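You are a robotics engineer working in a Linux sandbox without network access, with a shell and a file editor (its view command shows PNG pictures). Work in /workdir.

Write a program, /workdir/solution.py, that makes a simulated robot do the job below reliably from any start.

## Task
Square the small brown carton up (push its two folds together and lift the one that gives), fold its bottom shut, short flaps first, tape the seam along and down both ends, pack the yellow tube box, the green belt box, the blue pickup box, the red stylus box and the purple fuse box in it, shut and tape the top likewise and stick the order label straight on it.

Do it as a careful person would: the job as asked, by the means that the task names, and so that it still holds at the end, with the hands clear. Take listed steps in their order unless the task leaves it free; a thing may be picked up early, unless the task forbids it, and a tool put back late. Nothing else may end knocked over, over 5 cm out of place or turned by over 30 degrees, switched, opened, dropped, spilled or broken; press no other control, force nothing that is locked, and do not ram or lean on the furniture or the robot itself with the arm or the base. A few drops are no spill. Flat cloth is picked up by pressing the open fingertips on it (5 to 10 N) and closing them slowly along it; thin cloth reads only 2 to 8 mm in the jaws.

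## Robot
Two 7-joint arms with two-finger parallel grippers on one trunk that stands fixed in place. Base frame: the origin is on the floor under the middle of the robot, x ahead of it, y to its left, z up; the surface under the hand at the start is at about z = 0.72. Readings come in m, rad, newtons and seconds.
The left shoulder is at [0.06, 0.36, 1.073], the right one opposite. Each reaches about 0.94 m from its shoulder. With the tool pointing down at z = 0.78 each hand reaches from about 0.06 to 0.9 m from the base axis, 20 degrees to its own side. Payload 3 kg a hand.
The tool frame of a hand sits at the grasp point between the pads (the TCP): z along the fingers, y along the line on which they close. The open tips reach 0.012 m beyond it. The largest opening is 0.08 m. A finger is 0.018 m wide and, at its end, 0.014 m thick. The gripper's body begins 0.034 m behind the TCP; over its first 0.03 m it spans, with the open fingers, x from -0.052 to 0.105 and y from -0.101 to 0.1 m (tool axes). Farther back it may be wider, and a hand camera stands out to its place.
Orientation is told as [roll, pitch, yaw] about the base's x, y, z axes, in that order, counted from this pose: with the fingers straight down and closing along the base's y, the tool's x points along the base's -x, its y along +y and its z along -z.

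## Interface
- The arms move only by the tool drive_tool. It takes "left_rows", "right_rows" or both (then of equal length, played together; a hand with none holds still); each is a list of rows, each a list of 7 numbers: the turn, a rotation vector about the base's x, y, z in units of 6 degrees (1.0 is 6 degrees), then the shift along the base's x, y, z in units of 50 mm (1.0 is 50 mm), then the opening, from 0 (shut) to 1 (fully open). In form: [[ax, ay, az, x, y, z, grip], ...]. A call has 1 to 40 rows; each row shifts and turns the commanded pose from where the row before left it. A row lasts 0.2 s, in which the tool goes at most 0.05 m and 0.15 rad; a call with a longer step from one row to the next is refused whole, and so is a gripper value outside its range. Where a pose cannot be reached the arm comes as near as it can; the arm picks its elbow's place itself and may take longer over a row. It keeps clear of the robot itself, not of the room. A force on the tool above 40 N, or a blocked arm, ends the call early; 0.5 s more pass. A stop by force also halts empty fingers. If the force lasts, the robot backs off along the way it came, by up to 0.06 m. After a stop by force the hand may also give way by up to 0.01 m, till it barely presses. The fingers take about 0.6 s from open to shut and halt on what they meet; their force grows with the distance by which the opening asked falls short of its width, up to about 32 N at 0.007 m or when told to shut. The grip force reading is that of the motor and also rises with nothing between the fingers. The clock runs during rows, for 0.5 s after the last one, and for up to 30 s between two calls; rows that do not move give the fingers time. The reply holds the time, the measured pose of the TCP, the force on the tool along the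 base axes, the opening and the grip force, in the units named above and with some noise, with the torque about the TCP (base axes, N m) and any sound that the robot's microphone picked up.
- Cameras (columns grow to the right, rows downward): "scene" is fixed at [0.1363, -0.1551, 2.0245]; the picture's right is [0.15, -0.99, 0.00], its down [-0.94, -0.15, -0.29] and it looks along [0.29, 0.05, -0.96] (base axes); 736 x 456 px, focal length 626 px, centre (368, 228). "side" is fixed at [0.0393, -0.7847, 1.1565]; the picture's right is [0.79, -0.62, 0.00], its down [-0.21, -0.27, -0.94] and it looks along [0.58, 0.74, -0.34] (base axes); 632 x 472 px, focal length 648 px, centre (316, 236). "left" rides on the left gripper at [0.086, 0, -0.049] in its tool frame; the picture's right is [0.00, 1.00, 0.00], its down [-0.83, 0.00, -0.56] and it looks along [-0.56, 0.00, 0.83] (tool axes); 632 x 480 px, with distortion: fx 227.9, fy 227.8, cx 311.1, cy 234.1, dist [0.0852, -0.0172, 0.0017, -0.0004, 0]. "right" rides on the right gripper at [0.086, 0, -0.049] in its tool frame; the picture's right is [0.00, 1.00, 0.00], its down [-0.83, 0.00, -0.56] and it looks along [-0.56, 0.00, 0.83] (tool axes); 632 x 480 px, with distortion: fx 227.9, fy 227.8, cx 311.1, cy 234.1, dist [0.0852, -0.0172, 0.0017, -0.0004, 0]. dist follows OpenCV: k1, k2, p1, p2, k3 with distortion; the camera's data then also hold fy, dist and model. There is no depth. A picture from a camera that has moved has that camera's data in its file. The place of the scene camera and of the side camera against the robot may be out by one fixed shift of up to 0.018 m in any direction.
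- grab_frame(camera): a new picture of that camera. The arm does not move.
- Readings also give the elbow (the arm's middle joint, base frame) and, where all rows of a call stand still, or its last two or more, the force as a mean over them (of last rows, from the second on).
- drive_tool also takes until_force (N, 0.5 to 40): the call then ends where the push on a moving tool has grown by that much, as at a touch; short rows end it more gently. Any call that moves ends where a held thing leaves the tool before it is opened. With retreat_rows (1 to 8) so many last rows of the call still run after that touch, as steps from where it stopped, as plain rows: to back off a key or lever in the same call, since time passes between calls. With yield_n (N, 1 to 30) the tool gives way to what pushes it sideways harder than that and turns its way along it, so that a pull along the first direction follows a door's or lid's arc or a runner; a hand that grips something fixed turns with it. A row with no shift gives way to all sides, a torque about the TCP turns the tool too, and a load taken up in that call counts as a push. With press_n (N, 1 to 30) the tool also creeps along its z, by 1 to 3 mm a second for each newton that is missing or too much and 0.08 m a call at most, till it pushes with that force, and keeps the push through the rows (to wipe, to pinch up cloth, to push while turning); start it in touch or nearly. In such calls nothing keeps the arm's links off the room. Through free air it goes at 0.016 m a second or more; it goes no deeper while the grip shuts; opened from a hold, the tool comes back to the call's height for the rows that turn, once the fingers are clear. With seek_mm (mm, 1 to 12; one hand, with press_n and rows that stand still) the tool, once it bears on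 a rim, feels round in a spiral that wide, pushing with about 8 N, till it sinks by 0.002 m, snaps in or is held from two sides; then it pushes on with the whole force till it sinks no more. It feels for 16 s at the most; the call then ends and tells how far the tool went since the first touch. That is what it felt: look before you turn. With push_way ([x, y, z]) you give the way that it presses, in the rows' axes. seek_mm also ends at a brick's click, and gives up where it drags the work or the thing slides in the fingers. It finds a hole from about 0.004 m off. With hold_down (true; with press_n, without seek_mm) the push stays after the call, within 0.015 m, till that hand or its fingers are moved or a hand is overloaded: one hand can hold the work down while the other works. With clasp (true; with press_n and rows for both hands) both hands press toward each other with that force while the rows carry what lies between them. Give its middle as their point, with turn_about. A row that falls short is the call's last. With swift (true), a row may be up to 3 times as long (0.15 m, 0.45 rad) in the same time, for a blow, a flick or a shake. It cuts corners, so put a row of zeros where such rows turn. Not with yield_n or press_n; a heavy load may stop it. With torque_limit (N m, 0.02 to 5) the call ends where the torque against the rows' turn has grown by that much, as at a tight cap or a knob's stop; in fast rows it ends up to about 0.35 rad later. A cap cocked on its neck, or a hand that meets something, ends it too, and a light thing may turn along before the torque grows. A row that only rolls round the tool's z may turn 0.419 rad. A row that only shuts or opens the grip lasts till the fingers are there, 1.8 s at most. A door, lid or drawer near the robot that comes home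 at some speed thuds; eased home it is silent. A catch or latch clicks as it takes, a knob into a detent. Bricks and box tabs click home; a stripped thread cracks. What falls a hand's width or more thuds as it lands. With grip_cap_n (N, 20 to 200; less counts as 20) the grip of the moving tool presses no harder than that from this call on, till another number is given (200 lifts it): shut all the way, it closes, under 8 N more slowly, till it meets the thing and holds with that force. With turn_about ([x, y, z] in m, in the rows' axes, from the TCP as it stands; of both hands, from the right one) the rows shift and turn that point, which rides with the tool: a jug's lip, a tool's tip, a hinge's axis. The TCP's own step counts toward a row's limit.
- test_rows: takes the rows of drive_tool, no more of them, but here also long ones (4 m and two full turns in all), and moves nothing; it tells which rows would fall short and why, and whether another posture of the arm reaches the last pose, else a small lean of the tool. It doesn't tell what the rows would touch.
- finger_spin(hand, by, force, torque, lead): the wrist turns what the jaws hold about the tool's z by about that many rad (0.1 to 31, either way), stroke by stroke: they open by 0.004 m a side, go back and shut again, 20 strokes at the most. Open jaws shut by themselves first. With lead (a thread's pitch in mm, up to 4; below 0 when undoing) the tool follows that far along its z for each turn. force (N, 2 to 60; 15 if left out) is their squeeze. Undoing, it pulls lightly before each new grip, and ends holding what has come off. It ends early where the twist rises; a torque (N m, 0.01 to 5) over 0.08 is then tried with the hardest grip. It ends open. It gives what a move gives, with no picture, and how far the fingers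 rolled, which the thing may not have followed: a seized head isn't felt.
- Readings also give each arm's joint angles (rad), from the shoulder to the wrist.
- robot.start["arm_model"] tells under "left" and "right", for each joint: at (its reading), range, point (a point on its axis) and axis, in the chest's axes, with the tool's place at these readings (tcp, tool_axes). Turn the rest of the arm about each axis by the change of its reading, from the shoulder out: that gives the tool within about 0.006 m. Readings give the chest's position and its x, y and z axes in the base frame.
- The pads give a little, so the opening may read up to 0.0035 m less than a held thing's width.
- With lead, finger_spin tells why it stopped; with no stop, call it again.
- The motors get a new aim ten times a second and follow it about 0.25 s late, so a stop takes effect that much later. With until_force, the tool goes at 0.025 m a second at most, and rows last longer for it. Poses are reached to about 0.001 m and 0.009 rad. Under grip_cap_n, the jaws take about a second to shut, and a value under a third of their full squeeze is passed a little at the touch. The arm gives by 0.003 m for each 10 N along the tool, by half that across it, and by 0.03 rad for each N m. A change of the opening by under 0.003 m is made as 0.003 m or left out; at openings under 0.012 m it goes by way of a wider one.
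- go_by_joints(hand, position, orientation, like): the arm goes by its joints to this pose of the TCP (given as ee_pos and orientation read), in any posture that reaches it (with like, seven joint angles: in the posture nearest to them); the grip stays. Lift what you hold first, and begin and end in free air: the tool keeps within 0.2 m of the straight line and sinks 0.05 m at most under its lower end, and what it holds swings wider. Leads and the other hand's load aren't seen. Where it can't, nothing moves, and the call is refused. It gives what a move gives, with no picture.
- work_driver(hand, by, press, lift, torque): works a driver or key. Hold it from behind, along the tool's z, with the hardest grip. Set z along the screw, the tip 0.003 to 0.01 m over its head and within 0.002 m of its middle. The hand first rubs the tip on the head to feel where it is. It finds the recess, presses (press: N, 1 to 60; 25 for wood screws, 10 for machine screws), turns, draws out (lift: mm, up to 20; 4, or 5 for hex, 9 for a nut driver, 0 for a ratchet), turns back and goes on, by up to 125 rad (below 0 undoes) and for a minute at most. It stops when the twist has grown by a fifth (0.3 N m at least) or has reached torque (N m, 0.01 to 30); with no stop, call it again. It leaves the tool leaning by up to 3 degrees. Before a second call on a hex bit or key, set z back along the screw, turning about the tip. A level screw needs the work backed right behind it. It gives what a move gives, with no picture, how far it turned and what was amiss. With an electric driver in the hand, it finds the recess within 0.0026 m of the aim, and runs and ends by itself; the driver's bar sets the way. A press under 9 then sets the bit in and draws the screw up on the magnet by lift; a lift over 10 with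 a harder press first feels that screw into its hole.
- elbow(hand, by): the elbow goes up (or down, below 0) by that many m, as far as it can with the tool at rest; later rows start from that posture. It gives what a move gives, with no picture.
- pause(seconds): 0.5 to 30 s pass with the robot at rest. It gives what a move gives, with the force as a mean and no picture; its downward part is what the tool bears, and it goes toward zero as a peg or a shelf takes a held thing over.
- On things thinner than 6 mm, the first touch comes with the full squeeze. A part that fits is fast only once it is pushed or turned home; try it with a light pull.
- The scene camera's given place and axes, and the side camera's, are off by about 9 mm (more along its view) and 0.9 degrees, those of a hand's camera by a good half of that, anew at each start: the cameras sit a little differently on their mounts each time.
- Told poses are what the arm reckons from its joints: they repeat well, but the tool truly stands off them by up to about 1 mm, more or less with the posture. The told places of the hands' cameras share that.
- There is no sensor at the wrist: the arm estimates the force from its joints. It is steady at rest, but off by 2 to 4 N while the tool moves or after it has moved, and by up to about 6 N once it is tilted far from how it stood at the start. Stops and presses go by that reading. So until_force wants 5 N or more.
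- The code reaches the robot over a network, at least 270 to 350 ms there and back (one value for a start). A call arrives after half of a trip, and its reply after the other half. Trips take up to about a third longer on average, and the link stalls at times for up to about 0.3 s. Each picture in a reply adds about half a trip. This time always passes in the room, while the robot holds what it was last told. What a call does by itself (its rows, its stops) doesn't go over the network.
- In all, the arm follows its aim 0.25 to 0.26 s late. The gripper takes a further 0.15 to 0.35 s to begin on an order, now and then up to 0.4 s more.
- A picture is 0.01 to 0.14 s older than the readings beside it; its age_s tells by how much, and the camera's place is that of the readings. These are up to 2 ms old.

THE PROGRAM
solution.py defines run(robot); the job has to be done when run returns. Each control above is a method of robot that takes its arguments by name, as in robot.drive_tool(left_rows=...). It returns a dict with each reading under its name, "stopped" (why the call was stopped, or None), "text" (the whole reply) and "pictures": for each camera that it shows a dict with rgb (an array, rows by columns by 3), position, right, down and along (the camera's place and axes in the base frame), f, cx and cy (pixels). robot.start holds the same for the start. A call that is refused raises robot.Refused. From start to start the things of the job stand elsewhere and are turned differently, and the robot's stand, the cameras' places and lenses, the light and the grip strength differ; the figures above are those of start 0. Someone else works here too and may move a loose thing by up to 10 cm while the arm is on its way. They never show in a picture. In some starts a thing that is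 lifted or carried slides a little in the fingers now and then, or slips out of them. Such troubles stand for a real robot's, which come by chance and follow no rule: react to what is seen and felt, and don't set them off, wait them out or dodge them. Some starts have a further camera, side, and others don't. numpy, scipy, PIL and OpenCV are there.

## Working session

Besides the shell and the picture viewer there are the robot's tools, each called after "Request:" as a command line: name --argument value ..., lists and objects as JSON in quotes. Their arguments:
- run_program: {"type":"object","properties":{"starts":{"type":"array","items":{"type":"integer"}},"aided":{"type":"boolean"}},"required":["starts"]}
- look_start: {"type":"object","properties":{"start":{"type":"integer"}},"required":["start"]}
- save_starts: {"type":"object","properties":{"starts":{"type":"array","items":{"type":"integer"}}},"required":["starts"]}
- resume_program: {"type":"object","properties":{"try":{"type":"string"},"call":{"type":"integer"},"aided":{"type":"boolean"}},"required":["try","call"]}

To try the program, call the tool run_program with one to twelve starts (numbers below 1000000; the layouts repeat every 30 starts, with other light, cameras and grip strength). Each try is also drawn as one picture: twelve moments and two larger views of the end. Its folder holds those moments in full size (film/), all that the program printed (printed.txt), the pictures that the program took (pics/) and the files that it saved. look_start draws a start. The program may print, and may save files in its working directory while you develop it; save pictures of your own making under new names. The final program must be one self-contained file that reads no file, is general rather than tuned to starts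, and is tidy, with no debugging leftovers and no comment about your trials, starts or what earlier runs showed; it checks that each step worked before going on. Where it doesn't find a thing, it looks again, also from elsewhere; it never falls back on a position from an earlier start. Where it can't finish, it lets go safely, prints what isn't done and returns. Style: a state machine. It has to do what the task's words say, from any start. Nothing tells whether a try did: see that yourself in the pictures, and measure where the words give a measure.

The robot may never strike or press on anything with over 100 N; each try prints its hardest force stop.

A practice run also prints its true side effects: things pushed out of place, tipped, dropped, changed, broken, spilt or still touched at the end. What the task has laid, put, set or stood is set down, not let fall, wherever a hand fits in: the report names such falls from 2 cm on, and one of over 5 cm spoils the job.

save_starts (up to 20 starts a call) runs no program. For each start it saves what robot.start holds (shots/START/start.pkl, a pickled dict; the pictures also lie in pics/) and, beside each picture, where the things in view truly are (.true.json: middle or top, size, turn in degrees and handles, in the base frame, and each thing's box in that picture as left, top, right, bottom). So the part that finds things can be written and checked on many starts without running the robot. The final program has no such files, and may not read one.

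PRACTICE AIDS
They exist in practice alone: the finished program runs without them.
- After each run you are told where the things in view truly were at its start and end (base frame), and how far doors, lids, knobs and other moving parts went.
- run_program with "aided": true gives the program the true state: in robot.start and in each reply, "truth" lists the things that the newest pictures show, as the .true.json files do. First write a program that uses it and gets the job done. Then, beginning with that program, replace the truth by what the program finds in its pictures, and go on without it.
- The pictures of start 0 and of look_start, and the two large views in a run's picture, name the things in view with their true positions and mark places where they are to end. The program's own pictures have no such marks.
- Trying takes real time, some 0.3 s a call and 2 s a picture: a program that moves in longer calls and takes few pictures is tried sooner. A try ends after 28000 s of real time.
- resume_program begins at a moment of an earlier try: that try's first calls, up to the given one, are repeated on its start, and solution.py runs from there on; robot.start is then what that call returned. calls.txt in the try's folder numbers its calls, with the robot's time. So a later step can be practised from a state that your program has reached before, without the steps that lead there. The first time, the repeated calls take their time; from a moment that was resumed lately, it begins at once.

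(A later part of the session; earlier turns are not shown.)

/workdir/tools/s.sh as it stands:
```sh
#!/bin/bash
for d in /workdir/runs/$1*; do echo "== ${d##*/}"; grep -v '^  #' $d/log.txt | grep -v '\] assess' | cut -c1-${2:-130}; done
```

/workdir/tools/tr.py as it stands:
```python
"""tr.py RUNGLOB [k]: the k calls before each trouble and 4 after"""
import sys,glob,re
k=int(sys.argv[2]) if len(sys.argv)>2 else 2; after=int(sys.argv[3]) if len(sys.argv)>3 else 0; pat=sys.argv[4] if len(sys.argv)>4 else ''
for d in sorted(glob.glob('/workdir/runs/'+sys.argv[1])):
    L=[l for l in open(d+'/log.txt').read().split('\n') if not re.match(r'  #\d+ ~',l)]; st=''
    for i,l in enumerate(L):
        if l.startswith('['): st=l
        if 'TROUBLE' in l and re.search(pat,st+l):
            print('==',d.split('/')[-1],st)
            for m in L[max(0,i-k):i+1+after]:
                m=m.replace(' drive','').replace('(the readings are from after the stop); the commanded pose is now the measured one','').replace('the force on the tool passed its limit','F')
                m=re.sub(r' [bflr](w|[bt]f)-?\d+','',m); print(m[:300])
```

View /workdir/runs/076_start19/film.png

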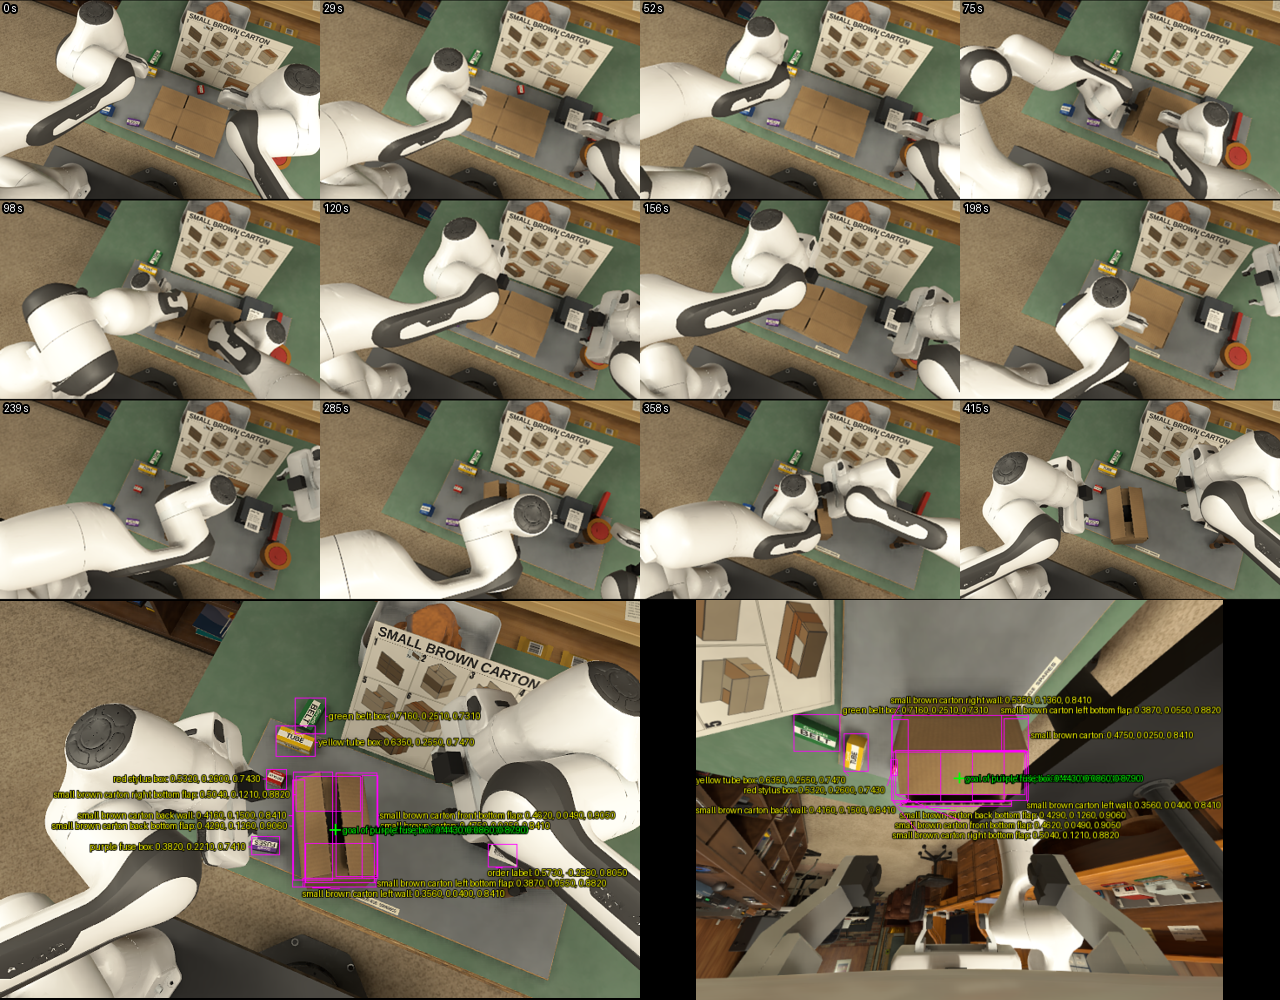

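```bash
cd /workdir && tools/s.sh 076_start19 150 | sed -n 8,32p; sed -n '/^\[3\] square/,/stand t=/p' runs/076_start19/log.txt | grep -v '~' | grep -v "go_by" | cut -c1-210 | sed 's/ [bflr][bt]f-\?[0-9]*//g' | head -60
```

```text
[1] clear t=12 lying 0.485 -0.001 y-0.3 s88 [0 0 0 0]
  see find_box [1.0] 0s ('red st', [64.1, -0.9, 74.3], 'yaw117', 'tilt0', 'h0.026', [1.3, 0.3, 0.0], 28.0, 0)
  see find_carton [0.89] 0s ('lying', 'lying', [0.5, -1.3], [-0.3, -0.2], [0, 0, 0, 0], [0, 0, 0, 0])
[3] square t=60 lying 0.485 -0.001 y-0.3 s88 [0 0 0 0]
  TROUBLE stopped in row 39 (right hand): the force on the tool passed its limit at 40 N (the readings are from after the stop); the commanded pose is
  see find_carton [0.78] 0s ('lying', 'lying', [0.7, -1.2], [-0.2, -0.0], [0, 0, 0, 0], [0, 0, 0, 0])
[5] square t=90 lying 0.485 -0.044 y-1.2 s57 [0 0 0 0]
  see find_carton [0.32, 0.88, 0.88, 0.3, 0.24, 0.02, 0.15, 0.12] 5s ('lying', 'lying', [0.8, -2.0], [0.1, 0.3], [0, 0, 0, 0], [0, 0, 0, 0])
[7] square t=120 lying 0.488 -0.005 y-2.9 s63 [0 0 0 0]
  see find_carton [0.34, 0.91, 0.91, 0.28, 0.34, 0.09, 0.15, 0.21] 5s ('lying', 'lying', [5.4, 28.6], [-1.2, 0.3], [0, 0, 0, 0], [0, 0, 0, 0])
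[9] square t=158 lying 0.492 0.026 y-4.2 s62 [0 0 0 0]
  see find_carton [0.86] 0s ('lying', 'lying', [0.8, 0.4], [-0.5, 0.0], [0, 0, 0, 0], [0, 0, 0, 0])
[11] stand t=193 lying 0.492 0.012 y-4.5 s5 [0 0 0 0]
  see find_carton [0.73] 1s ('inverted', 'inverted', [-0.8, 0.0], [-2.2, -1.1], [1, 1, 0, 1], [0, 0, 0, 0])
[13] fold_short t=223 inverted 0.483 0.029 y113.8 s8 [1 1 0 1]
  see find_carton [0.71] 1s ('inverted', 'inverted', [0.5, -1.3], [-0.5, 0.8], [62, 62, -2, 2], [62, 62, -1, 0])
[15] fold_long t=244 inverted 0.482 0.033 y112.5 s4 [62 62 -2  2]
  see find_carton [0.91] 0s ('inverted', 'inverted', [-0.8, 3.1], [-0.2, -0.6], [90, 89, 90, 90], [90, 90, 90, 90])
[16] tape t=263 inverted 0.489 0.039 y111.8 s2 [90 89 90 90]
  see find_gun [0.96, 0.96] 0s ([538.3, -369.4, 774.0], [0.0, -0.0, -0.1])
  TROUBLE stopped in row 12 (right hand): the held thing left the tool; the commanded pose is now the measured one
  see find_carton [0.65] 1s ('inverted', 'inverted', [-0.1, -1.4], [1.1, 1.1], [84, 83, 58, 56], [89, 89, 53, 53])
[18] fold_long t=294 inverted 0.488 0.039 y113.1 s4 [84 83 58 56]
  TROUBLE a pose was out of reach
  see find_carton [0.61] 1s ('inverted', 'inverted', [-0.7, 0.6], [1.7, 1.0], [83, 83, 57, 57], [89, 89, 53, 53])
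[3] square t=60 lying 0.485 -0.001 y-0.3 s88 [0 0 0 0]
  #29 t67 drive l[0.486,0.1807,0.7436]F[1,-1,0]w0.0 r[0.4694,-0.1354,0.7573]F[0,0,1]w0.08  C[0.485,0.068,0.732]y-90t0 bw178 lw2 rw2
  #30 t76 drive l[0.4866,0.0947,0.7484]F[0,2,2]w0.0 r[0.4699,-0.1243,0.8756]F[-1,-2,2]w0.08 stopped in row 39 (right hand): the force on the tool passed its limit at 40 N (the readings are from after the stop);
  TROUBLE stopped in row 39 (right hand): the force on the tool passed its limit at 40 N (the readings are from after the stop); the commanded pose is now the measured one
  #31 t79 drive l[0.4857,0.1267,1.0587]F[2,0,1]w0.0101 r[0.4696,-0.1245,1.0604]F[0,-1,1]w0.08  C[0.485,0.014,0.732]y-91t0 bw147 lw33 rw33
[4] assess t=79 lying 0.485 -0.001 y-0.3 s88 [0 0 0 0]
  #32 t85 drive l[0.4865,0.1496,0.9806]F[3,-1,1]w0.08 r[0.4864,-0.1493,0.9796]F[0,0,1]w0.08  C[0.485,0.014,0.732]y-91t0 bw147 lw33 rw33
  see find_carton [0.78] 0s ('lying', 'lying', [0.7, -1.2], [-0.2, -0.0], [0, 0, 0, 0], [0, 0, 0, 0])
[5] square t=90 lying 0.485 -0.044 y-1.2 s57 [0 0 0 0]
  #37 t98 drive l[0.4882,0.124,0.7485]F[0,-1,6]w0.0 r[0.4669,-0.169,0.827]F[1,0,1]w0.08  C[0.485,0.014,0.732]y-91t0 bw147 lw33 rw33
  #38 t106 drive l[0.4881,0.1338,0.9078]F[1,0,3]w0.0 r[0.4694,-0.0277,0.8477]F[0,0,2]w0.08  C[0.49,0.057,0.732]y-93t0 bw153 lw27 rw27
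  #39 t114 drive l[0.4882,0.1339,0.9077]F[1,0,3]w0.0 r[0.467,-0.1292,0.9331]F[0,0,0]w0.08  C[0.49,0.057,0.732]y-93t0 bw153 lw27 rw27
[6] assess t=114 lying 0.484 -0.067 y-1.2 s5 [0 0 0 0]
  #40 t119 drive l[0.4891,0.0838,1.0717]F[0,1,0]w0.08 r[0.4805,-0.2163,1.0731]F[1,0,1]w0.08  C[0.49,0.057,0.732]y-93t0 bw153 lw27 rw27
  see find_carton [0.32, 0.88, 0.88, 0.3, 0.24, 0.02, 0.15, 0.12] 5s ('lying', 'lying', [0.8, -2.0], [0.1, 0.3], [0, 0, 0, 0], [0, 0, 0, 0])
[7] square t=120 lying 0.488 -0.005 y-2.9 s63 [0 0 0 0]
  #44 t132 drive l[0.4982,0.1712,0.7461]F[1,0,0]w0.0 r[0.4656,-0.1338,0.8131]F[0,0,1]w0.08  bw153 lw27 rw27
  #45 t141 drive l[0.4975,0.1693,0.909]F[0,0,1]w0.0 r[0.472,-0.0039,0.8541]F[-1,-1,1]w0.08  bw152 lw28 rw28
  #46 t149 drive l[0.4976,0.1694,0.9088]F[0,0,1]w0.0 r[0.4673,-0.0944,0.9315]F[0,0,1]w0.08  bw152 lw28 rw28
[8] assess t=149 lying 0.486 -0.032 y-2.9 s5 [0 0 0 0]
  #47 t154 drive l[0.495,0.1185,1.0717]F[1,1,0]w0.0796 r[0.4784,-0.1807,1.0724]F[-1,1,2]w0.08  bw152 lw28 rw28
  see find_carton [0.34, 0.91, 0.91, 0.28, 0.34, 0.09, 0.15, 0.21] 5s ('lying', 'lying', [5.4, 28.6], [-1.2, 0.3], [0, 0, 0, 0], [0, 0, 0, 0])
[9] square t=158 lying 0.492 0.026 y-4.2 s62 [0 0 0 0]
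  #52 t170 drive l[0.5046,0.2017,0.7469]F[0,2,0]w0.0 r[0.4675,-0.1003,0.8151]F[0,0,0]w0.08  bw152 lw28 rw28
  #53 t179 drive l[0.5049,0.2011,0.9092]F[1,1,1]w0.0 r[0.4776,0.0326,0.8538]F[1,0,5]w0.08  bw53 lw127 rw127
  #54 t187 drive l[0.5049,0.201,0.909]F[1,1,0]w0.0 r[0.4715,-0.061,0.9311]F[0,0,-1]w0.08  bw95 lw85 rw85
[10] assess t=187 lying 0.490 -0.000 y-4.2 s5 [0 0 0 0]
  #55 t192 drive l[0.5005,0.1499,1.0721]F[1,0,0]w0.0798 r[0.4803,-0.1485,1.0719]F[1,-1,1]w0.08  bw95 lw85 rw85
  see find_carton [0.86] 0s ('lying', 'lying', [0.8, 0.4], [-0.5, 0.0], [0, 0, 0, 0], [0, 0, 0, 0])
[11] stand t=193 lying 0.492 0.012 y-4.5 s5 [0 0 0 0]
```

```bash
cd /workdir && sed -n '/^\[[0-9]*\] fold_short/,/ tape t=/p' runs/076_start88/log.txt | grep -v '~' | grep -v "go_by" | cut -c1-250 | sed 's/ [bflr]\(tf\|w\)-\?[0-9]*//g; s/ drive//' | head -60
```

```text
[9] fold_short t=152 inverted 0.601 -0.067 y94.0 s8 [ 2  0 -3  2]
  #51 t155 r[0.6201,-0.3464,1.0881]F[0,0,-1]w0.0801  C[0.597,-0.137,0.841]y4t90 bbf0 fbf0 lbf0 rbf-0
  #52 t161 l[0.6463,-0.0292,0.9972]F[0,-2,0]w0.0  C[0.6,-0.13,0.841]y1t90 bbf-2 fbf0 lbf0 rbf62
  #53 t167 l[0.5585,-0.0503,0.9978]F[-1,1,0]w0.0  C[0.597,-0.131,0.841]y1t90 bbf-1 fbf0 lbf61 rbf62
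[10] assess t=167 inverted 0.601 -0.067 y94.0 s8 [62 62 -3  2]
  #54 t169 l[0.5903,0.0816,1.088]F[0,-1,-1]w0.0797 r[0.6116,-0.2181,1.0872]F[0,-2,-1]w0.0801  C[0.597,-0.131,0.841]y1t90 bbf-1 fbf0 lbf61 rbf62
  see find_carton [0.76] 1s ('inverted', 'inverted', [-0.3, -0.2], [-0.0, -0.1], [62, 62, -1, 3], [61, 62, -1, 0])
[11] fold_long t=171 inverted 0.599 -0.062 y91.0 s3 [62 62 -1  3]
  #59 t178 l[0.5986,-0.0387,0.896]F[-2,1,1]w0.0797 r[0.6452,-0.0828,0.9318]F[1,-3,4]w0.0  C[0.604,-0.13,0.841]y0t90 bbf-1 fbf58 lbf90 rbf91
  #60 t180 l[0.5978,0.0108,0.9957]F[-1,-2,-3]w0.0797 r[0.6447,-0.0731,0.9057]F[1,0,3]w0.0  C[0.604,-0.131,0.841]y0t90 bbf-1 fbf85 lbf90 rbf89
  #61 t187 l[0.5308,-0.0646,0.8996]F[-1,1,12]w0.0  C[0.603,-0.131,0.841]y0t90 bbf90 fbf90 lbf90 rbf90
  #62 t190 r[0.6021,-0.2623,1.0878]F[0,-1,0]w0.0801  C[0.603,-0.132,0.841]y0t90 bbf90 fbf90 lbf90 rbf90
  see find_carton [0.69] 0s ('inverted', 'inverted', [-0.4, 0.8], [0.1, 0.2], [87, 89, 90, 50], [90, 90, 90, 90])
  TROUBLE the long flaps are not shut
  #64 t195 l[0.5311,-0.0632,1.0604]F[-1,0,-2]w0.01 r[0.6025,-0.2616,1.088]F[-1,1,-1]w0.0801  C[0.603,-0.127,0.841]y0t90 bbf50 fbf52 lbf88 rbf88
[12] assess t=195 inverted 0.606 -0.062 y90.1 s3 [87 89 90 50]
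  #65 t198 l[0.6058,0.088,1.0876]F[0,-1,-2]w0.0801 r[0.6055,-0.2117,1.0879]F[0,1,-1]w0.0801  C[0.603,-0.127,0.841]y0t90 bbf50 fbf52 lbf88 rbf88
  see find_carton [0.64] 1s ('inverted', 'inverted', [0.1, -1.8], [-0.4, 0.4], [81, 90, 60, 54], [88, 88, 50, 52])
[13] fold_long t=200 inverted 0.606 -0.060 y89.6 s3 [81 90 60 54]
  #70 t206 l[0.6065,-0.0389,0.8993]F[0,-3,6]w0.0801 r[0.6514,-0.0813,0.9284]F[0,-1,0]w0.0  C[0.603,-0.113,0.842]y0t91 bbf90 fbf52 lbf90 rbf90
  #71 t208 l[0.6064,0.0131,0.9953]F[0,-1,0]w0.0801 r[0.6517,-0.0734,0.9049]F[0,-3,5]w0.0  C[0.604,-0.113,0.843]y1t91 bbf52 fbf85 lbf90 rbf89
  #72 t211 l[0.5387,-0.0082,1.0054]F[-1,-2,-1]w0.0  left hand out of reach, approached as far as the arm can: row 12 (row 12: the arm would meet the other arm; short by 0.021 m and 0.0 rad) C[0.603,-0.113,0.843]y1t91 bbf52 fbf85 lbf90
  TROUBLE a pose was out of reach
  #73 t214 l[0.5389,-0.0081,1.0051]F[0,0,-1]w0.01 r[0.651,-0.1064,1.0601]F[0,0,-1]w0.01  C[0.598,-0.115,0.841]y1t90 bbf52 fbf52 lbf89 rbf89
[14] assess t=214 inverted 0.606 -0.060 y89.6 s3 [81 90 60 54]
  #74 t218 l[0.6068,0.0896,1.0873]F[1,0,-2]w0.0801 r[0.6061,-0.2092,1.0873]F[-1,1,0]w0.0801  C[0.598,-0.115,0.841]y1t90 bbf52 fbf52 lbf89 rbf89
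  see find_carton [0.72] 1s ('inverted', 'inverted', [-0.2, -1.3], [0.0, 0.4], [87, 90, 54, 54], [89, 89, 52, 52])
[15] fold_long t=222 inverted 0.600 -0.047 y91.0 s3 [87 90 54 54]
  #79 t228 l[0.5998,-0.026,0.8994]F[0,-3,6]w0.0799 r[0.6444,-0.0678,0.9285]F[-1,0,1]w0.0  C[0.597,-0.101,0.841]y1t91 bbf90 fbf52 lbf90 rbf90
  #80 t230 l[0.5984,0.0253,0.9952]F[-1,0,-1]w0.0801 r[0.6451,-0.0595,0.9055]F[0,-4,5]w0.0  C[0.598,-0.102,0.844]y1t91 bbf52 fbf86 lbf90 rbf89
  #81 t236 l[0.5312,-0.051,0.8995]F[-4,-2,10]w0.0  C[0.598,-0.104,0.841]y1t90 bbf52 fbf90 lbf90 rbf90
  #82 t240 r[0.6035,-0.2467,1.0877]F[0,0,0]w0.0801  C[0.599,-0.104,0.841]y1t90 bbf52 fbf90 lbf90 rbf90
  see find_carton [0.9] 1s ('inverted', 'inverted', [-2.1, 0.6], [-0.3, -1.5], [90, 90, 56, 90], [90, 90, 52, 90])
  TROUBLE the long flaps are not shut
  #84 t245 l[0.5314,-0.0488,1.0602]F[-1,0,0]w0.01 r[0.6026,-0.2473,1.088]F[1,0,0]w0.0801  C[0.597,-0.104,0.841]y0t90 bbf52 fbf53 lbf88 rbf88
[16] assess t=245 inverted 0.599 -0.034 y90.7 s1 [90 90 56 90]
  #85 t248 l[0.5966,0.1145,1.0877]F[-1,-3,-2]w0.0797 r[0.6007,-0.1845,1.0877]F[0,-2,0]w0.0801  C[0.597,-0.104,0.841]y0t90 bbf52 fbf53 lbf88 rbf88
  see find_carton [0.71] 1s ('inverted', 'inverted', [0.0, 0.3], [-1.6, -0.5], [81, 88, 60, 55], [88, 88, 52, 53])
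[17] fold_long t=251 inverted 0.600 -0.035 y88.4 s2 [81 88 60 55]
  #90 t257 l[0.6012,-0.0131,0.8992]F[-2,-1,10]w0.0797 r[0.6448,-0.0572,0.9288]F[-1,0,0]w0.0  C[0.596,-0.09,0.841]y0t91 bbf90 fbf53 lbf90 rbf90
  #91 t259 l[0.6018,0.0384,0.995]F[-2,0,-2]w0.0797 r[0.6455,-0.0494,0.9052]F[0,-3,5]w0.0  C[0.597,-0.09,0.844]y0t91 bbf52 fbf86 lbf90 rbf89
  #92 t265 l[0.5317,-0.0347,0.8994]F[-2,0,11]w0.0  C[0.598,-0.091,0.841]y1t90 bbf90 fbf90 lbf90 rbf90
  #93 t268 r[0.595,-0.2354,1.0879]F[0,0,0]w0.0797  C[0.598,-0.091,0.841]y1t90 bbf90 fbf90 lbf90 rbf90
  see find_carton [0.68] 0s ('inverted', 'inverted', [-1.0, 1.5], [-0.4, -0.9], [90, 90, 89, 90], [90, 90, 90, 90])
[18] tape t=268 inverted 0.599 -0.020 y90.6 s2 [90 90 89 90]
[35] fold_short t=657 upright 0.612 -0.074 y88.9 s-3 [  1   1 -87 -85]
  #267 t660 r[0.6068,-0.3539,1.0195]F[-1,1,-1]w0.0797  C[0.612,-0.141,0.775]y179t90
  #268 t669 l[0.6551,-0.0497,0.9309]F[0,1,-1]w0.0  C[0.614,-0.141,0.775]y179t90 bbf90 lbf90
  #269 t677 l[0.5667,-0.0423,0.9315]F[-1,1,-1]w0.0  C[0.613,-0.141,0.775]y179t90 bbf90 rbf90
[36] assess t=677 upright 0.612 -0.074 y88.9 s-3 [ 62  62 -87 -85]
  #270 t678 l[0.615,0.0756,1.0199]F[0,-1,-2]w0.0801 r[0.6099,-0.2246,1.0194]F[0,-1,-1]w0.0797  C[0.613,-0.141,0.775]y179t90
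  see find_carton [0.84] 1s ('upright', 'upright', [2.3, -1.6], [-0.3, -0.3], [58, 58, -86, -85], [58, 59, -83, -83])
[37] fold_long t=680 upright 0.613 -0.074 y88.7 s-3 [ 58  58 -86 -85]
  #275 t689 l[0.6141,-0.0507,0.8294]F[0,0,2]w0.0801 r[0.6611,-0.1003,0.864]F[0,-4,1]w0.0277  C[0.614,-0.141,0.775]y179t90 bbf90 fbf90
  #276 t691 l[0.6144,-0.0014,0.9287]F[-1,0,-3]w0.0801 r[0.6606,-0.0913,0.8341]F[-1,2,9]w0.0277  C[0.613,-0.14,0.775]y179t90 fbf90 lbf90
  #277 t700 l[0.5422,-0.0404,0.8762]F[-1,0,0]w0.0801  C[0.614,-0.141,0.775]y179t90 fbf90 lbf90
  #278 t702 l[0.5421,-0.0736,0.833]F[-3,2,12]w0.0483  C[0.614,-0.141,0.775]y179t90 lbf90 rbf90
  #279 t705 r[0.6087,-0.2734,1.0195]F[-1,-1,-1]w0.0801  C[0.614,-0.141,0.775]y179t90 bbf90 fbf90 rbf90
  see find_carton [0.85] 0s ('upright', 'upright', [-1.4, -1.3], [-0.4, -0.6], [90, 90, 90, 91], [90, 90, 90, 90])
[38] tape t=705 upright 0.610 -0.073 y88.6 s-4 [90 90 90 91]
```

```bash
cd /workdir && python3 tools/tr.py '076_start85' 5 2 'fold_long|tape|label.*force' | cut -c1-330 | head -40; python3 tools/tr.py '076_start66' 5 2 'pack' | cut -c1-330; python3 tools/tr.py '076_start78' 4 2 'tip_over' | cut -c1-330 | head -9
```

```text
== 076_start85 [28] fold_long t=514 upright 0.405 -0.019 y124.2 s-3 [ 58  58 -86 -84]
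  see find_carton [0.83] 1s ('upright', 'upright', [0.4, -0.3], [0.2, -0.2], [58, 58, -86, -84], [59, 59, -84, -82])
[28] fold_long t=514 upright 0.405 -0.019 y124.2 s-3 [ 58  58 -86 -84]
  #214 t523 l[0.3923,0.001,0.829]F[-1,1,3]w0.0799 r[0.4594,-0.0123,0.8656]F[1,-3,1]w0.0279  C[0.447,-0.072,0.777]y-145t91
  #215 t525 l[0.3644,0.0414,0.9282]F[0,1,0]w0.0799 r[0.4537,-0.0053,0.8345]F[-2,2,9]w0.0279  C[0.446,-0.07,0.775]y-145t90
  #216 t533 l[0.3107,0.0728,0.9363]F[-1,1,1]w0.0279  left hand out of reach, approached as far as the arm can: row 29 (row 29: joint 5, 6 at its end (1 is at the shoulder); short by 0.004 m and 0.035 rad) C[0.447,-0.07,0.775]y-145t90
  TROUBLE a pose was out of reach
  #217 t536 l[0.3107,0.0727,0.9393]F[0,2,1]w0.0381 r[0.4602,-0.0149,0.8444]F[-1,2,2]w0.0381  left hand out of reach, approached as far as the arm can: row 3 (row 3: joint 5, 6 at its end (1 is at the shoulder); short by 0.014 m and 0.0 rad) C[0.446,-0.074,0.775]y-146t90
[29] assess t=536 upright 0.405 -0.019 y124.2 s-3 [ 58  58 -86 -84]
== 076_start85 [31] tape t=569 upright 0.405 -0.018 y124.0 s-3 [90 90 84 90]
  #232 t584 r[0.4891,-0.4202,0.7743]F[0,1,0]w0.0218  C[0.446,-0.073,0.775]y-146t90
  #233 t591 r[0.5649,-0.1939,1.0396]F[-2,0,-5]w0.0218  C[0.446,-0.073,0.775]y-146t90
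  #234 t594 r[0.5703,0.0752,1.0249]F[-2,-1,-5]w0.0218  C[0.446,-0.073,0.775]y-146t90
  see find_gun_sli [1.0] 0s [0.8, 0.0, 1.0]
  #236 t596 r[0.5591,0.0706,0.9331]F[-1,0,-5]w0.0218 stopped in row 6 (right hand): the arm was blocked; the commanded pose is now the measured one C[0.446,-0.073,0.775]y-146t90
  TROUBLE stopped in row 6 (right hand): the arm was blocked; the commanded pose is now the measured one
  #237 t603 r[0.5103,-0.4204,1.0002]F[0,-1,-4]w0.0218  C[0.447,-0.074,0.775]y-146t90
  #238 t610 r[0.4902,-0.4196,0.9749]F[0,0,0]w0.0439  C[0.447,-0.074,0.775]y-146t90
== 076_start85 [37] label t=731 upright 0.399 -0.006 y125.8 s-1 [85 86 92 93]
  #277 t734 r[0.4396,-0.3078,0.9693]F[0,0,0]w0.0799  C[0.441,-0.06,0.775]y-145t90
  see find_label [1.0] 0s [523.2, -309.2, 805.0]
  #279 t740 r[0.4826,-0.3093,0.8154]F[0,-1,0]w0.0323  C[0.441,-0.06,0.775]y-145t90
  #280 t743 r[0.4881,-0.3095,0.8284]F[2,-1,10]w0.0003  C[0.441,-0.06,0.775]y-145t90
  #281 t744 l[0.3111,0.1158,1.0202]F[0,1,2]w0.0799 r[0.4881,-0.3087,0.8286]F[1,0,2]w0.0003 stopped in row 2 (right hand): F at 40 N  C[0.441,-0.06,0.775]y-145t90
  TROUBLE stopped in row 2 (right hand): F at 40 N 
  #282 t748 l[0.3111,0.1155,1.0202]F[0,1,2]w0.0799 r[0.4554,-0.31,1.0593]F[0,-1,0]w0.0102  C[0.441,-0.06,0.775]y-145t90
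[38] assess t=748 upright 0.399 -0.006 y125.8 s-1 [85 86 92 93]
== 076_start66 [18] pack t=287 upright 0.610 -0.127 y88.2 s-3 [  0   1 -84 -83]
  #99 t301 l[0.837,0.1133,0.7524]F[-1,-2,0]w0.0574  C[0.61,-0.194,0.775]y179t90
  #100 t303 l[0.837,0.1142,0.7543]F[0,-3,3]w0.033  C[0.61,-0.194,0.775]y179t90
  #101 t305 l[0.8364,0.1136,0.9304]F[0,0,0]w0.033  C[0.61,-0.194,0.775]y179t90
  #102 t308 l[0.526,0.2599,0.93]F[1,0,1]w0.033  C[0.61,-0.194,0.775]y179t90
  #103 t310 l[0.5274,0.2589,0.8211]F[-1,-1,0]w0.033  left hand out of reach, approached as far as the arm can: row 5 (row 5: joint 6 at its end (1 is at the shoulder); short by 0.023 m and 0.0 rad) C[0.61,-0.194,0.775]y179t90
  TROUBLE a pose was out of reach
  #104 t314 l[0.8359,0.1135,0.9407]F[-1,-1,0]w0.033  C[0.61,-0.194,0.775]y179t90
  #105 t316 l[0.8359,0.1127,0.7722]F[-1,0,0]w0.033  C[0.61,-0.194,0.775]y179t90
== 076_start78 [24] tip_over t=470 inverted 0.517 -0.132 y129.4 s3 [88 87 90 88]
  #152 t470 r[0.4791,-0.4987,0.9508]F[3,0,0]w0.0799  C[0.557,-0.188,0.841]y39t90
  see find_gun [0.96, 0.96] 0s ([538.2, -518.4, 774.0], [-0.0, 0.0, -0.5])
[24] tip_over t=470 inverted 0.517 -0.132 y129.4 s3 [88 87 90 88]
  #154 t479 l[0.3764,-0.1572,0.8496]F[-1,0,2]w0.0324 r[0.5856,-0.0893,0.9577]F[2,1,0]w0.0479  left hand out of reach, approached as far as the arm can: row 39 (row 39: the arm would meet the robot's body; short by 0.013 m and 0.087 rad) C[0.557,-0.188,0.841]y39t90
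  TROUBLE a pose was out of reach
  #155 t481 l[0.3765,-0.1573,0.8496]F[-1,0,2]w0.0425 r[0.5861,-0.0897,0.9748]F[2,1,0]w0.058  left hand out of reach, approached as far as the arm can: row 3 (row 3: the arm would meet the robot's body; short by 0.017 m and 0.0 rad) C[0.557,-0.188,0.841]y39t90
[25] assess t=481 inverted 0.517 -0.132 y129.4 s3 [88 87 90 88]
== 076_start78 [26] tip_over t=485 inverted 0.519 -0.121 y124.4 s2 [90 86 75 77]
```

```bash
cd /workdir && python3 tools/tr.py '076_start61' 5 5 'pack' | cut -c1-200; python3 tools/tr.py '076_start72' 12 5 'pack' | grep -v "^  #" | cut -c1-200;  python3 tools/tr.py '076_start85' 12 5 'pack' | grep -v "^  #"| cut -c1-200; tools/s.sh 076_start1005 170 | grep -v "find_cart\|find_gun" | sed -n 8,60p | cut -c1-150 | grep -v "^\[.*\(tape\|fold\|stow\)"
```

```text
== 076_start61 [19] pack t=326 upright 0.607 0.016 y89.4 s-3 [  2   1 -84 -86]
  #119 t331 l[0.5362,0.4462,0.842]F[0,0,2]w0.0662  C[0.611,-0.052,0.775]y180t90
  see find_box [0.97] 0s ('blue p', [53.9, 39.9, 74.4], 'yaw95', 'tilt21', 'h0.034', [0.5, -0.4, -0.7], 95.0, 20)
  #121 t333 l[0.5374,0.4285,0.7848]F[0,0,2]w0.0662  C[0.611,-0.052,0.775]y180t90
  #122 t335 l[0.5378,0.4179,0.7568]F[0,0,0]w0.0662  C[0.611,-0.052,0.775]y180t90
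  #123 t339 l[0.5377,0.4181,0.757]F[0,0,0]w0.0  C[0.611,-0.052,0.775]y180t90
  TROUBLE the blue pickup box is not between the fingers
  #124 t342 l[0.5371,0.4173,1.0601]F[0,1,1]w0.01 r[0.608,-0.2331,1.0205]F[0,1,1]w0.0799  C[0.611,-0.052,0.775]y180t90
[20] assess t=342 upright 0.607 0.016 y89.4 s-3 [  2   1 -84 -86]
  #125 t345 l[0.6087,0.1664,1.0199]F[0,0,1]w0.0799 r[0.6049,-0.1342,1.0201]F[2,-1,1]w0.0799  C[0.611,-0.052,0.775]y180t90
  #126 t346 go_by l[0.6082,0.166,1.0201]F[0,1,1]w0.0799  C[0.611,-0.052,0.775]y180t90
  see find_carton [0.8] 1s ('upright', 'upright', [2.5, -0.6], [-0.4, 0.1], [-1, 3, -83, -83], [0, 0, -82, -83])
== 076_start72 [23] pack t=416 upright 0.547 0.010 y100.3 s-3 [  4   1 -81 -86]
  see shows_inside [] 0s True
[23] pack t=416 upright 0.547 0.010 y100.3 s-3 [  4   1 -81 -86]
  see find_box [0.58, 0.58, 0.75, 0.75, 0.7, 0.71] 1s ('red st', [68.8, 45.3, 74.4], 'yaw91', 'tilt26', 'h0.036', [1.9, 2.4, 10.7], 179.0, 0)
  see find_box [1.0] 0s ('red st', [68.6, 45.0, 73.3], 'yaw90', 'tilt0', 'h0.026', [0.1, -0.7, 0.0], 179.0, 0)
  see find_box [0.58, 0.58, 0.72, 0.72, 0.69, 0.69] 1s ('red st', [68.4, 45.4, 74.3], 'yaw90', 'tilt25', 'h0.036', [-1.9, 2.6, 10.5], 179.0, 0)
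  TROUBLE the red stylus box is not where it was seen
[24] assess t=436 upright 0.547 0.010 y100.3 s-3 [  4   1 -81 -86]
  see find_carton [0.74] 1s ('upright', 'upright', [-0.9, -0.5], [-0.4, 0.9], [3, 0, -85, -85], [1, 0, -83, -84])
[25] pack t=438 upright 0.547 0.012 y100.6 s-2 [  3   0 -85 -85]
== 076_start72 [26] pack t=469 upright 0.546 0.010 y100.3 s-4 [  4   1 -81 -86]
  see find_carton [0.66] 0s ('upright', 'upright', [-1.8, -1.7], [-0.7, -0.8], [4, 1, -81, -86], [1, 0, -83, -84])
  see shows_inside [] 0s True
[26] pack t=469 upright 0.546 0.010 y100.3 s-4 [  4   1 -81 -86]
  see find_box [1.0] 0s ('purple', [48.5, 29.8, 74.1], 'yaw89', 'tilt0', 'h0.022', [0.5, 1.1, 0.0], -91.0, 0)
  TROUBLE the purple fuse box is not between the fingers
[27] assess t=485 upright 0.546 0.010 y100.3 s-4 [  4   1 -81 -86]
  see find_carton [0.78] 1s ('upright', 'upright', [-0.0, -0.1], [-0.3, 0.4], [3, 1, -85, -85], [1, 0, -83, -84])
== 076_start85 [20] pack t=376 upright 0.406 -0.020 y123.4 s-3 [  1   1 -81 -84]
[20] pack t=376 upright 0.406 -0.020 y123.4 s-3 [  1   1 -81 -84]
  see find_box [0.54, 0.54, 0.75, 0.75, 0.71, 0.71, 0.26, 0.26] 1s ('red st', [47.7, 20.9, 75.4], 'yaw180', 'tilt28', 'h0.036', [-2.2, -1.7, 10.6], -90.0, 0)
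  see find_box [1.0] 0s ('red st', [47.9, 21.1, 74.3], 'yaw180', 'tilt0', 'h0.026', [0.1, 0.4, 0.0], -90.0, 0)
  see find_box [0.58, 0.58, 0.72, 0.73, 0.73, 0.73, 0.44, 0.42] 1s ('red st', [47.9, 21.1, 74.8], 'yaw-180', 'tilt21', 'h0.030', [-0.2, -0.1, 5.5], -90.0, 0)
  TROUBLE the red stylus box is not where it was seen
[21] assess t=396 upright 0.406 -0.020 y123.4 s-3 [  1   1 -81 -84]
  see find_carton [0.75] 1s ('upright', 'upright', [0.2, -2.1], [-0.0, 1.1], [2, 0, -86, -82], [0, 0, -84, -82])
  see find_box [1.0] 0s ('blue p', [42.3, 38.3, 74.7], 'yaw166', 'tilt0', 'h0.034', [-0.7, -0.1, 0.0], 166.0, 0)
GRIP blue pickup box Grip(quarter_turns=0, depth=0.014, offset=0.0, pitch=-18, roll=0.0, yaw=0.0, lean=(np.float64(-0.0), np.float64(-1.17449938939882
  see find_box [0.71, 0.71, 1.0] 0s ('blue p', [45.6, 45.0, 74.4], 'yaw89', 'tilt0', 'h0.048', [0.2, 0.4, 0.0], -180.0, 90)
FLAT blue pickup box [0.034 0.048 0.048]
  see find_box [1.0] 0s ('purple', [43.8, 26.5, 74.1], 'yaw22', 'tilt0', 'h0.022', [1.0, -0.3, 0.0], 22.0, 0)
GRIP purple fuse box Grip(quarter_turns=1, depth=0.014, offset=0.0, pitch=-18, roll=0.0, yaw=0.0, lean=(np.float64(1.1580474917927135), np.float64(0.0
  see find_box [0.64, 0.64, 1.0] 0s ('purple', [46.3, 31.2, 74.5], 'yaw-0', 'tilt0', 'h0.030', [0.2, -0.4, 0.0], 90.0, 90)
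FLAT purple fuse box [0.022 0.055 0.03 ]
[2] square t=95 lying 0.533 0.051 y0.1 s87 [0 0 0 0]
[4] square t=130 lying 0.537 -0.007 y-0.0 s51 [0 0 0 0]
[6] stand t=163 lying 0.538 -0.016 y-0.7 s2 [0 0 0 0]
  see taped [0.46, 0.46, 0.39, 0.33, 0.09, 0.08, 0.25, 0.21] 0s True
[14] tip_over t=327 inverted 0.514 0.028 y108.9 s4 [90 90 87 85]
[15] set_upright t=354 on end 0.551 0.031 y105.9 s-4 [0 0 0 0]
[17] spread t=368 upright 0.507 0.022 y109.2 s-3 [1 2 0 1]
[19] pack t=383 upright 0.506 0.020 y108.9 s-3 [  2   0 -86 -81]
  see find_box [0.99] 0s ('yellow', [68.3, 30.7, 74.7], 'yaw90', 'tilt0', 'h0.034', [1.5, -0.9, 0.0], -90.0, 0)
  see shows_inside [] 0s True
[20] pack t=409 upright 0.504 0.019 y108.4 s-4 [  0   0 -82 -81]
  see find_box [0.98] 0s ('green ', [60.3, 30.6, 74.1], 'yaw90', 'tilt0', 'h0.022', [2.0, -1.5, 0.0], -90.0, 0)
  see shows_inside [] 0s True
[21] pack t=434 upright 0.504 0.019 y108.4 s-4 [  0   0 -82 -82]
  see find_box [0.55, 0.55, 1.0] 0s ('blue p', [45.7, 45.0, 74.4], 'yaw89', 'tilt0', 'h0.048', [1.2, -0.5, 0.0], -180.0, 90)
[22] pack t=459 upright 0.504 0.019 y108.4 s-4 [  0   0 -82 -82]
  see shows_inside [] 0s False
  see shows_inside [] 0s False
  see find_box [1.0] 0s ('blue p', [45.6, 44.4, 73.7], 'yaw-0', 'tilt0', 'h0.034', [0.8, -18.5, -13.0], -90.0, 138)
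  see find_box [1.0] 0s ('blue p', [45.7, 44.2, 73.7], 'yaw0', 'tilt0', 'h0.034', [1.9, -19.7, -13.0], -90.0, 138)
  see shows_inside [] 0s True
[23] pack t=499 upright 0.505 0.019 y108.5 s-4 [ -1   0 -84 -81]
  see find_box [] 0s ('red stylus box', None, [0.516, 0.272, 0.743])
  see find_box [0.75, 0.75, 0.75, 0.75, 0.91] 0s ('red st', [51.8, 27.2, 74.5], 'yaw97', 'tilt0', 'h0.030', [2.3, 0.2, 2.0], -90.0, 0)
  see find_box [1.0] 0s ('red st', [51.8, 27.2, 74.3], 'yaw90', 'tilt0', 'h0.026', [1.6, -0.2, 0.0], -90.0, 0)
[24] pack t=539 upright 0.505 0.019 y108.5 s-4 [ -1   0 -84 -81]
  see find_box [0.99] 0s ('red st', [57.5, 31.2, 74.3], 'yaw90', 'tilt0', 'h0.026', [-0.6, -0.3, 0.0], -90.0, 0)
  see shows_inside [] 0s True
[25] pack t=564 upright 0.505 0.019 y108.2 s-4 [  5   0 -84 -81]
  see find_box [0.6, 0.6, 1.0] 0s ('purple', [46.3, 31.2, 74.5], 'yaw1', 'tilt0', 'h0.030', [-0.4, -0.2, 0.0], 90.0, 90)
[26] pack t=588 upright 0.505 0.019 y108.2 s-4 [  5   0 -84 -81]
  see shows_inside [] 0s False
  see shows_inside [] 0s False
  see find_box [0.95] 0s ('purple', [46.8, 31.2, 74.1], 'yaw88', 'tilt0', 'h0.022', [1.4, -0.1, 0.0], 90.0, 180)
  see find_box [1.0] 0s ('purple', [46.8, 31.2, 74.1], 'yaw90', 'tilt0', 'h0.022', [1.3, -0.3, 0.0], 90.0, 180)
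  see shows_inside [] 0s True
```

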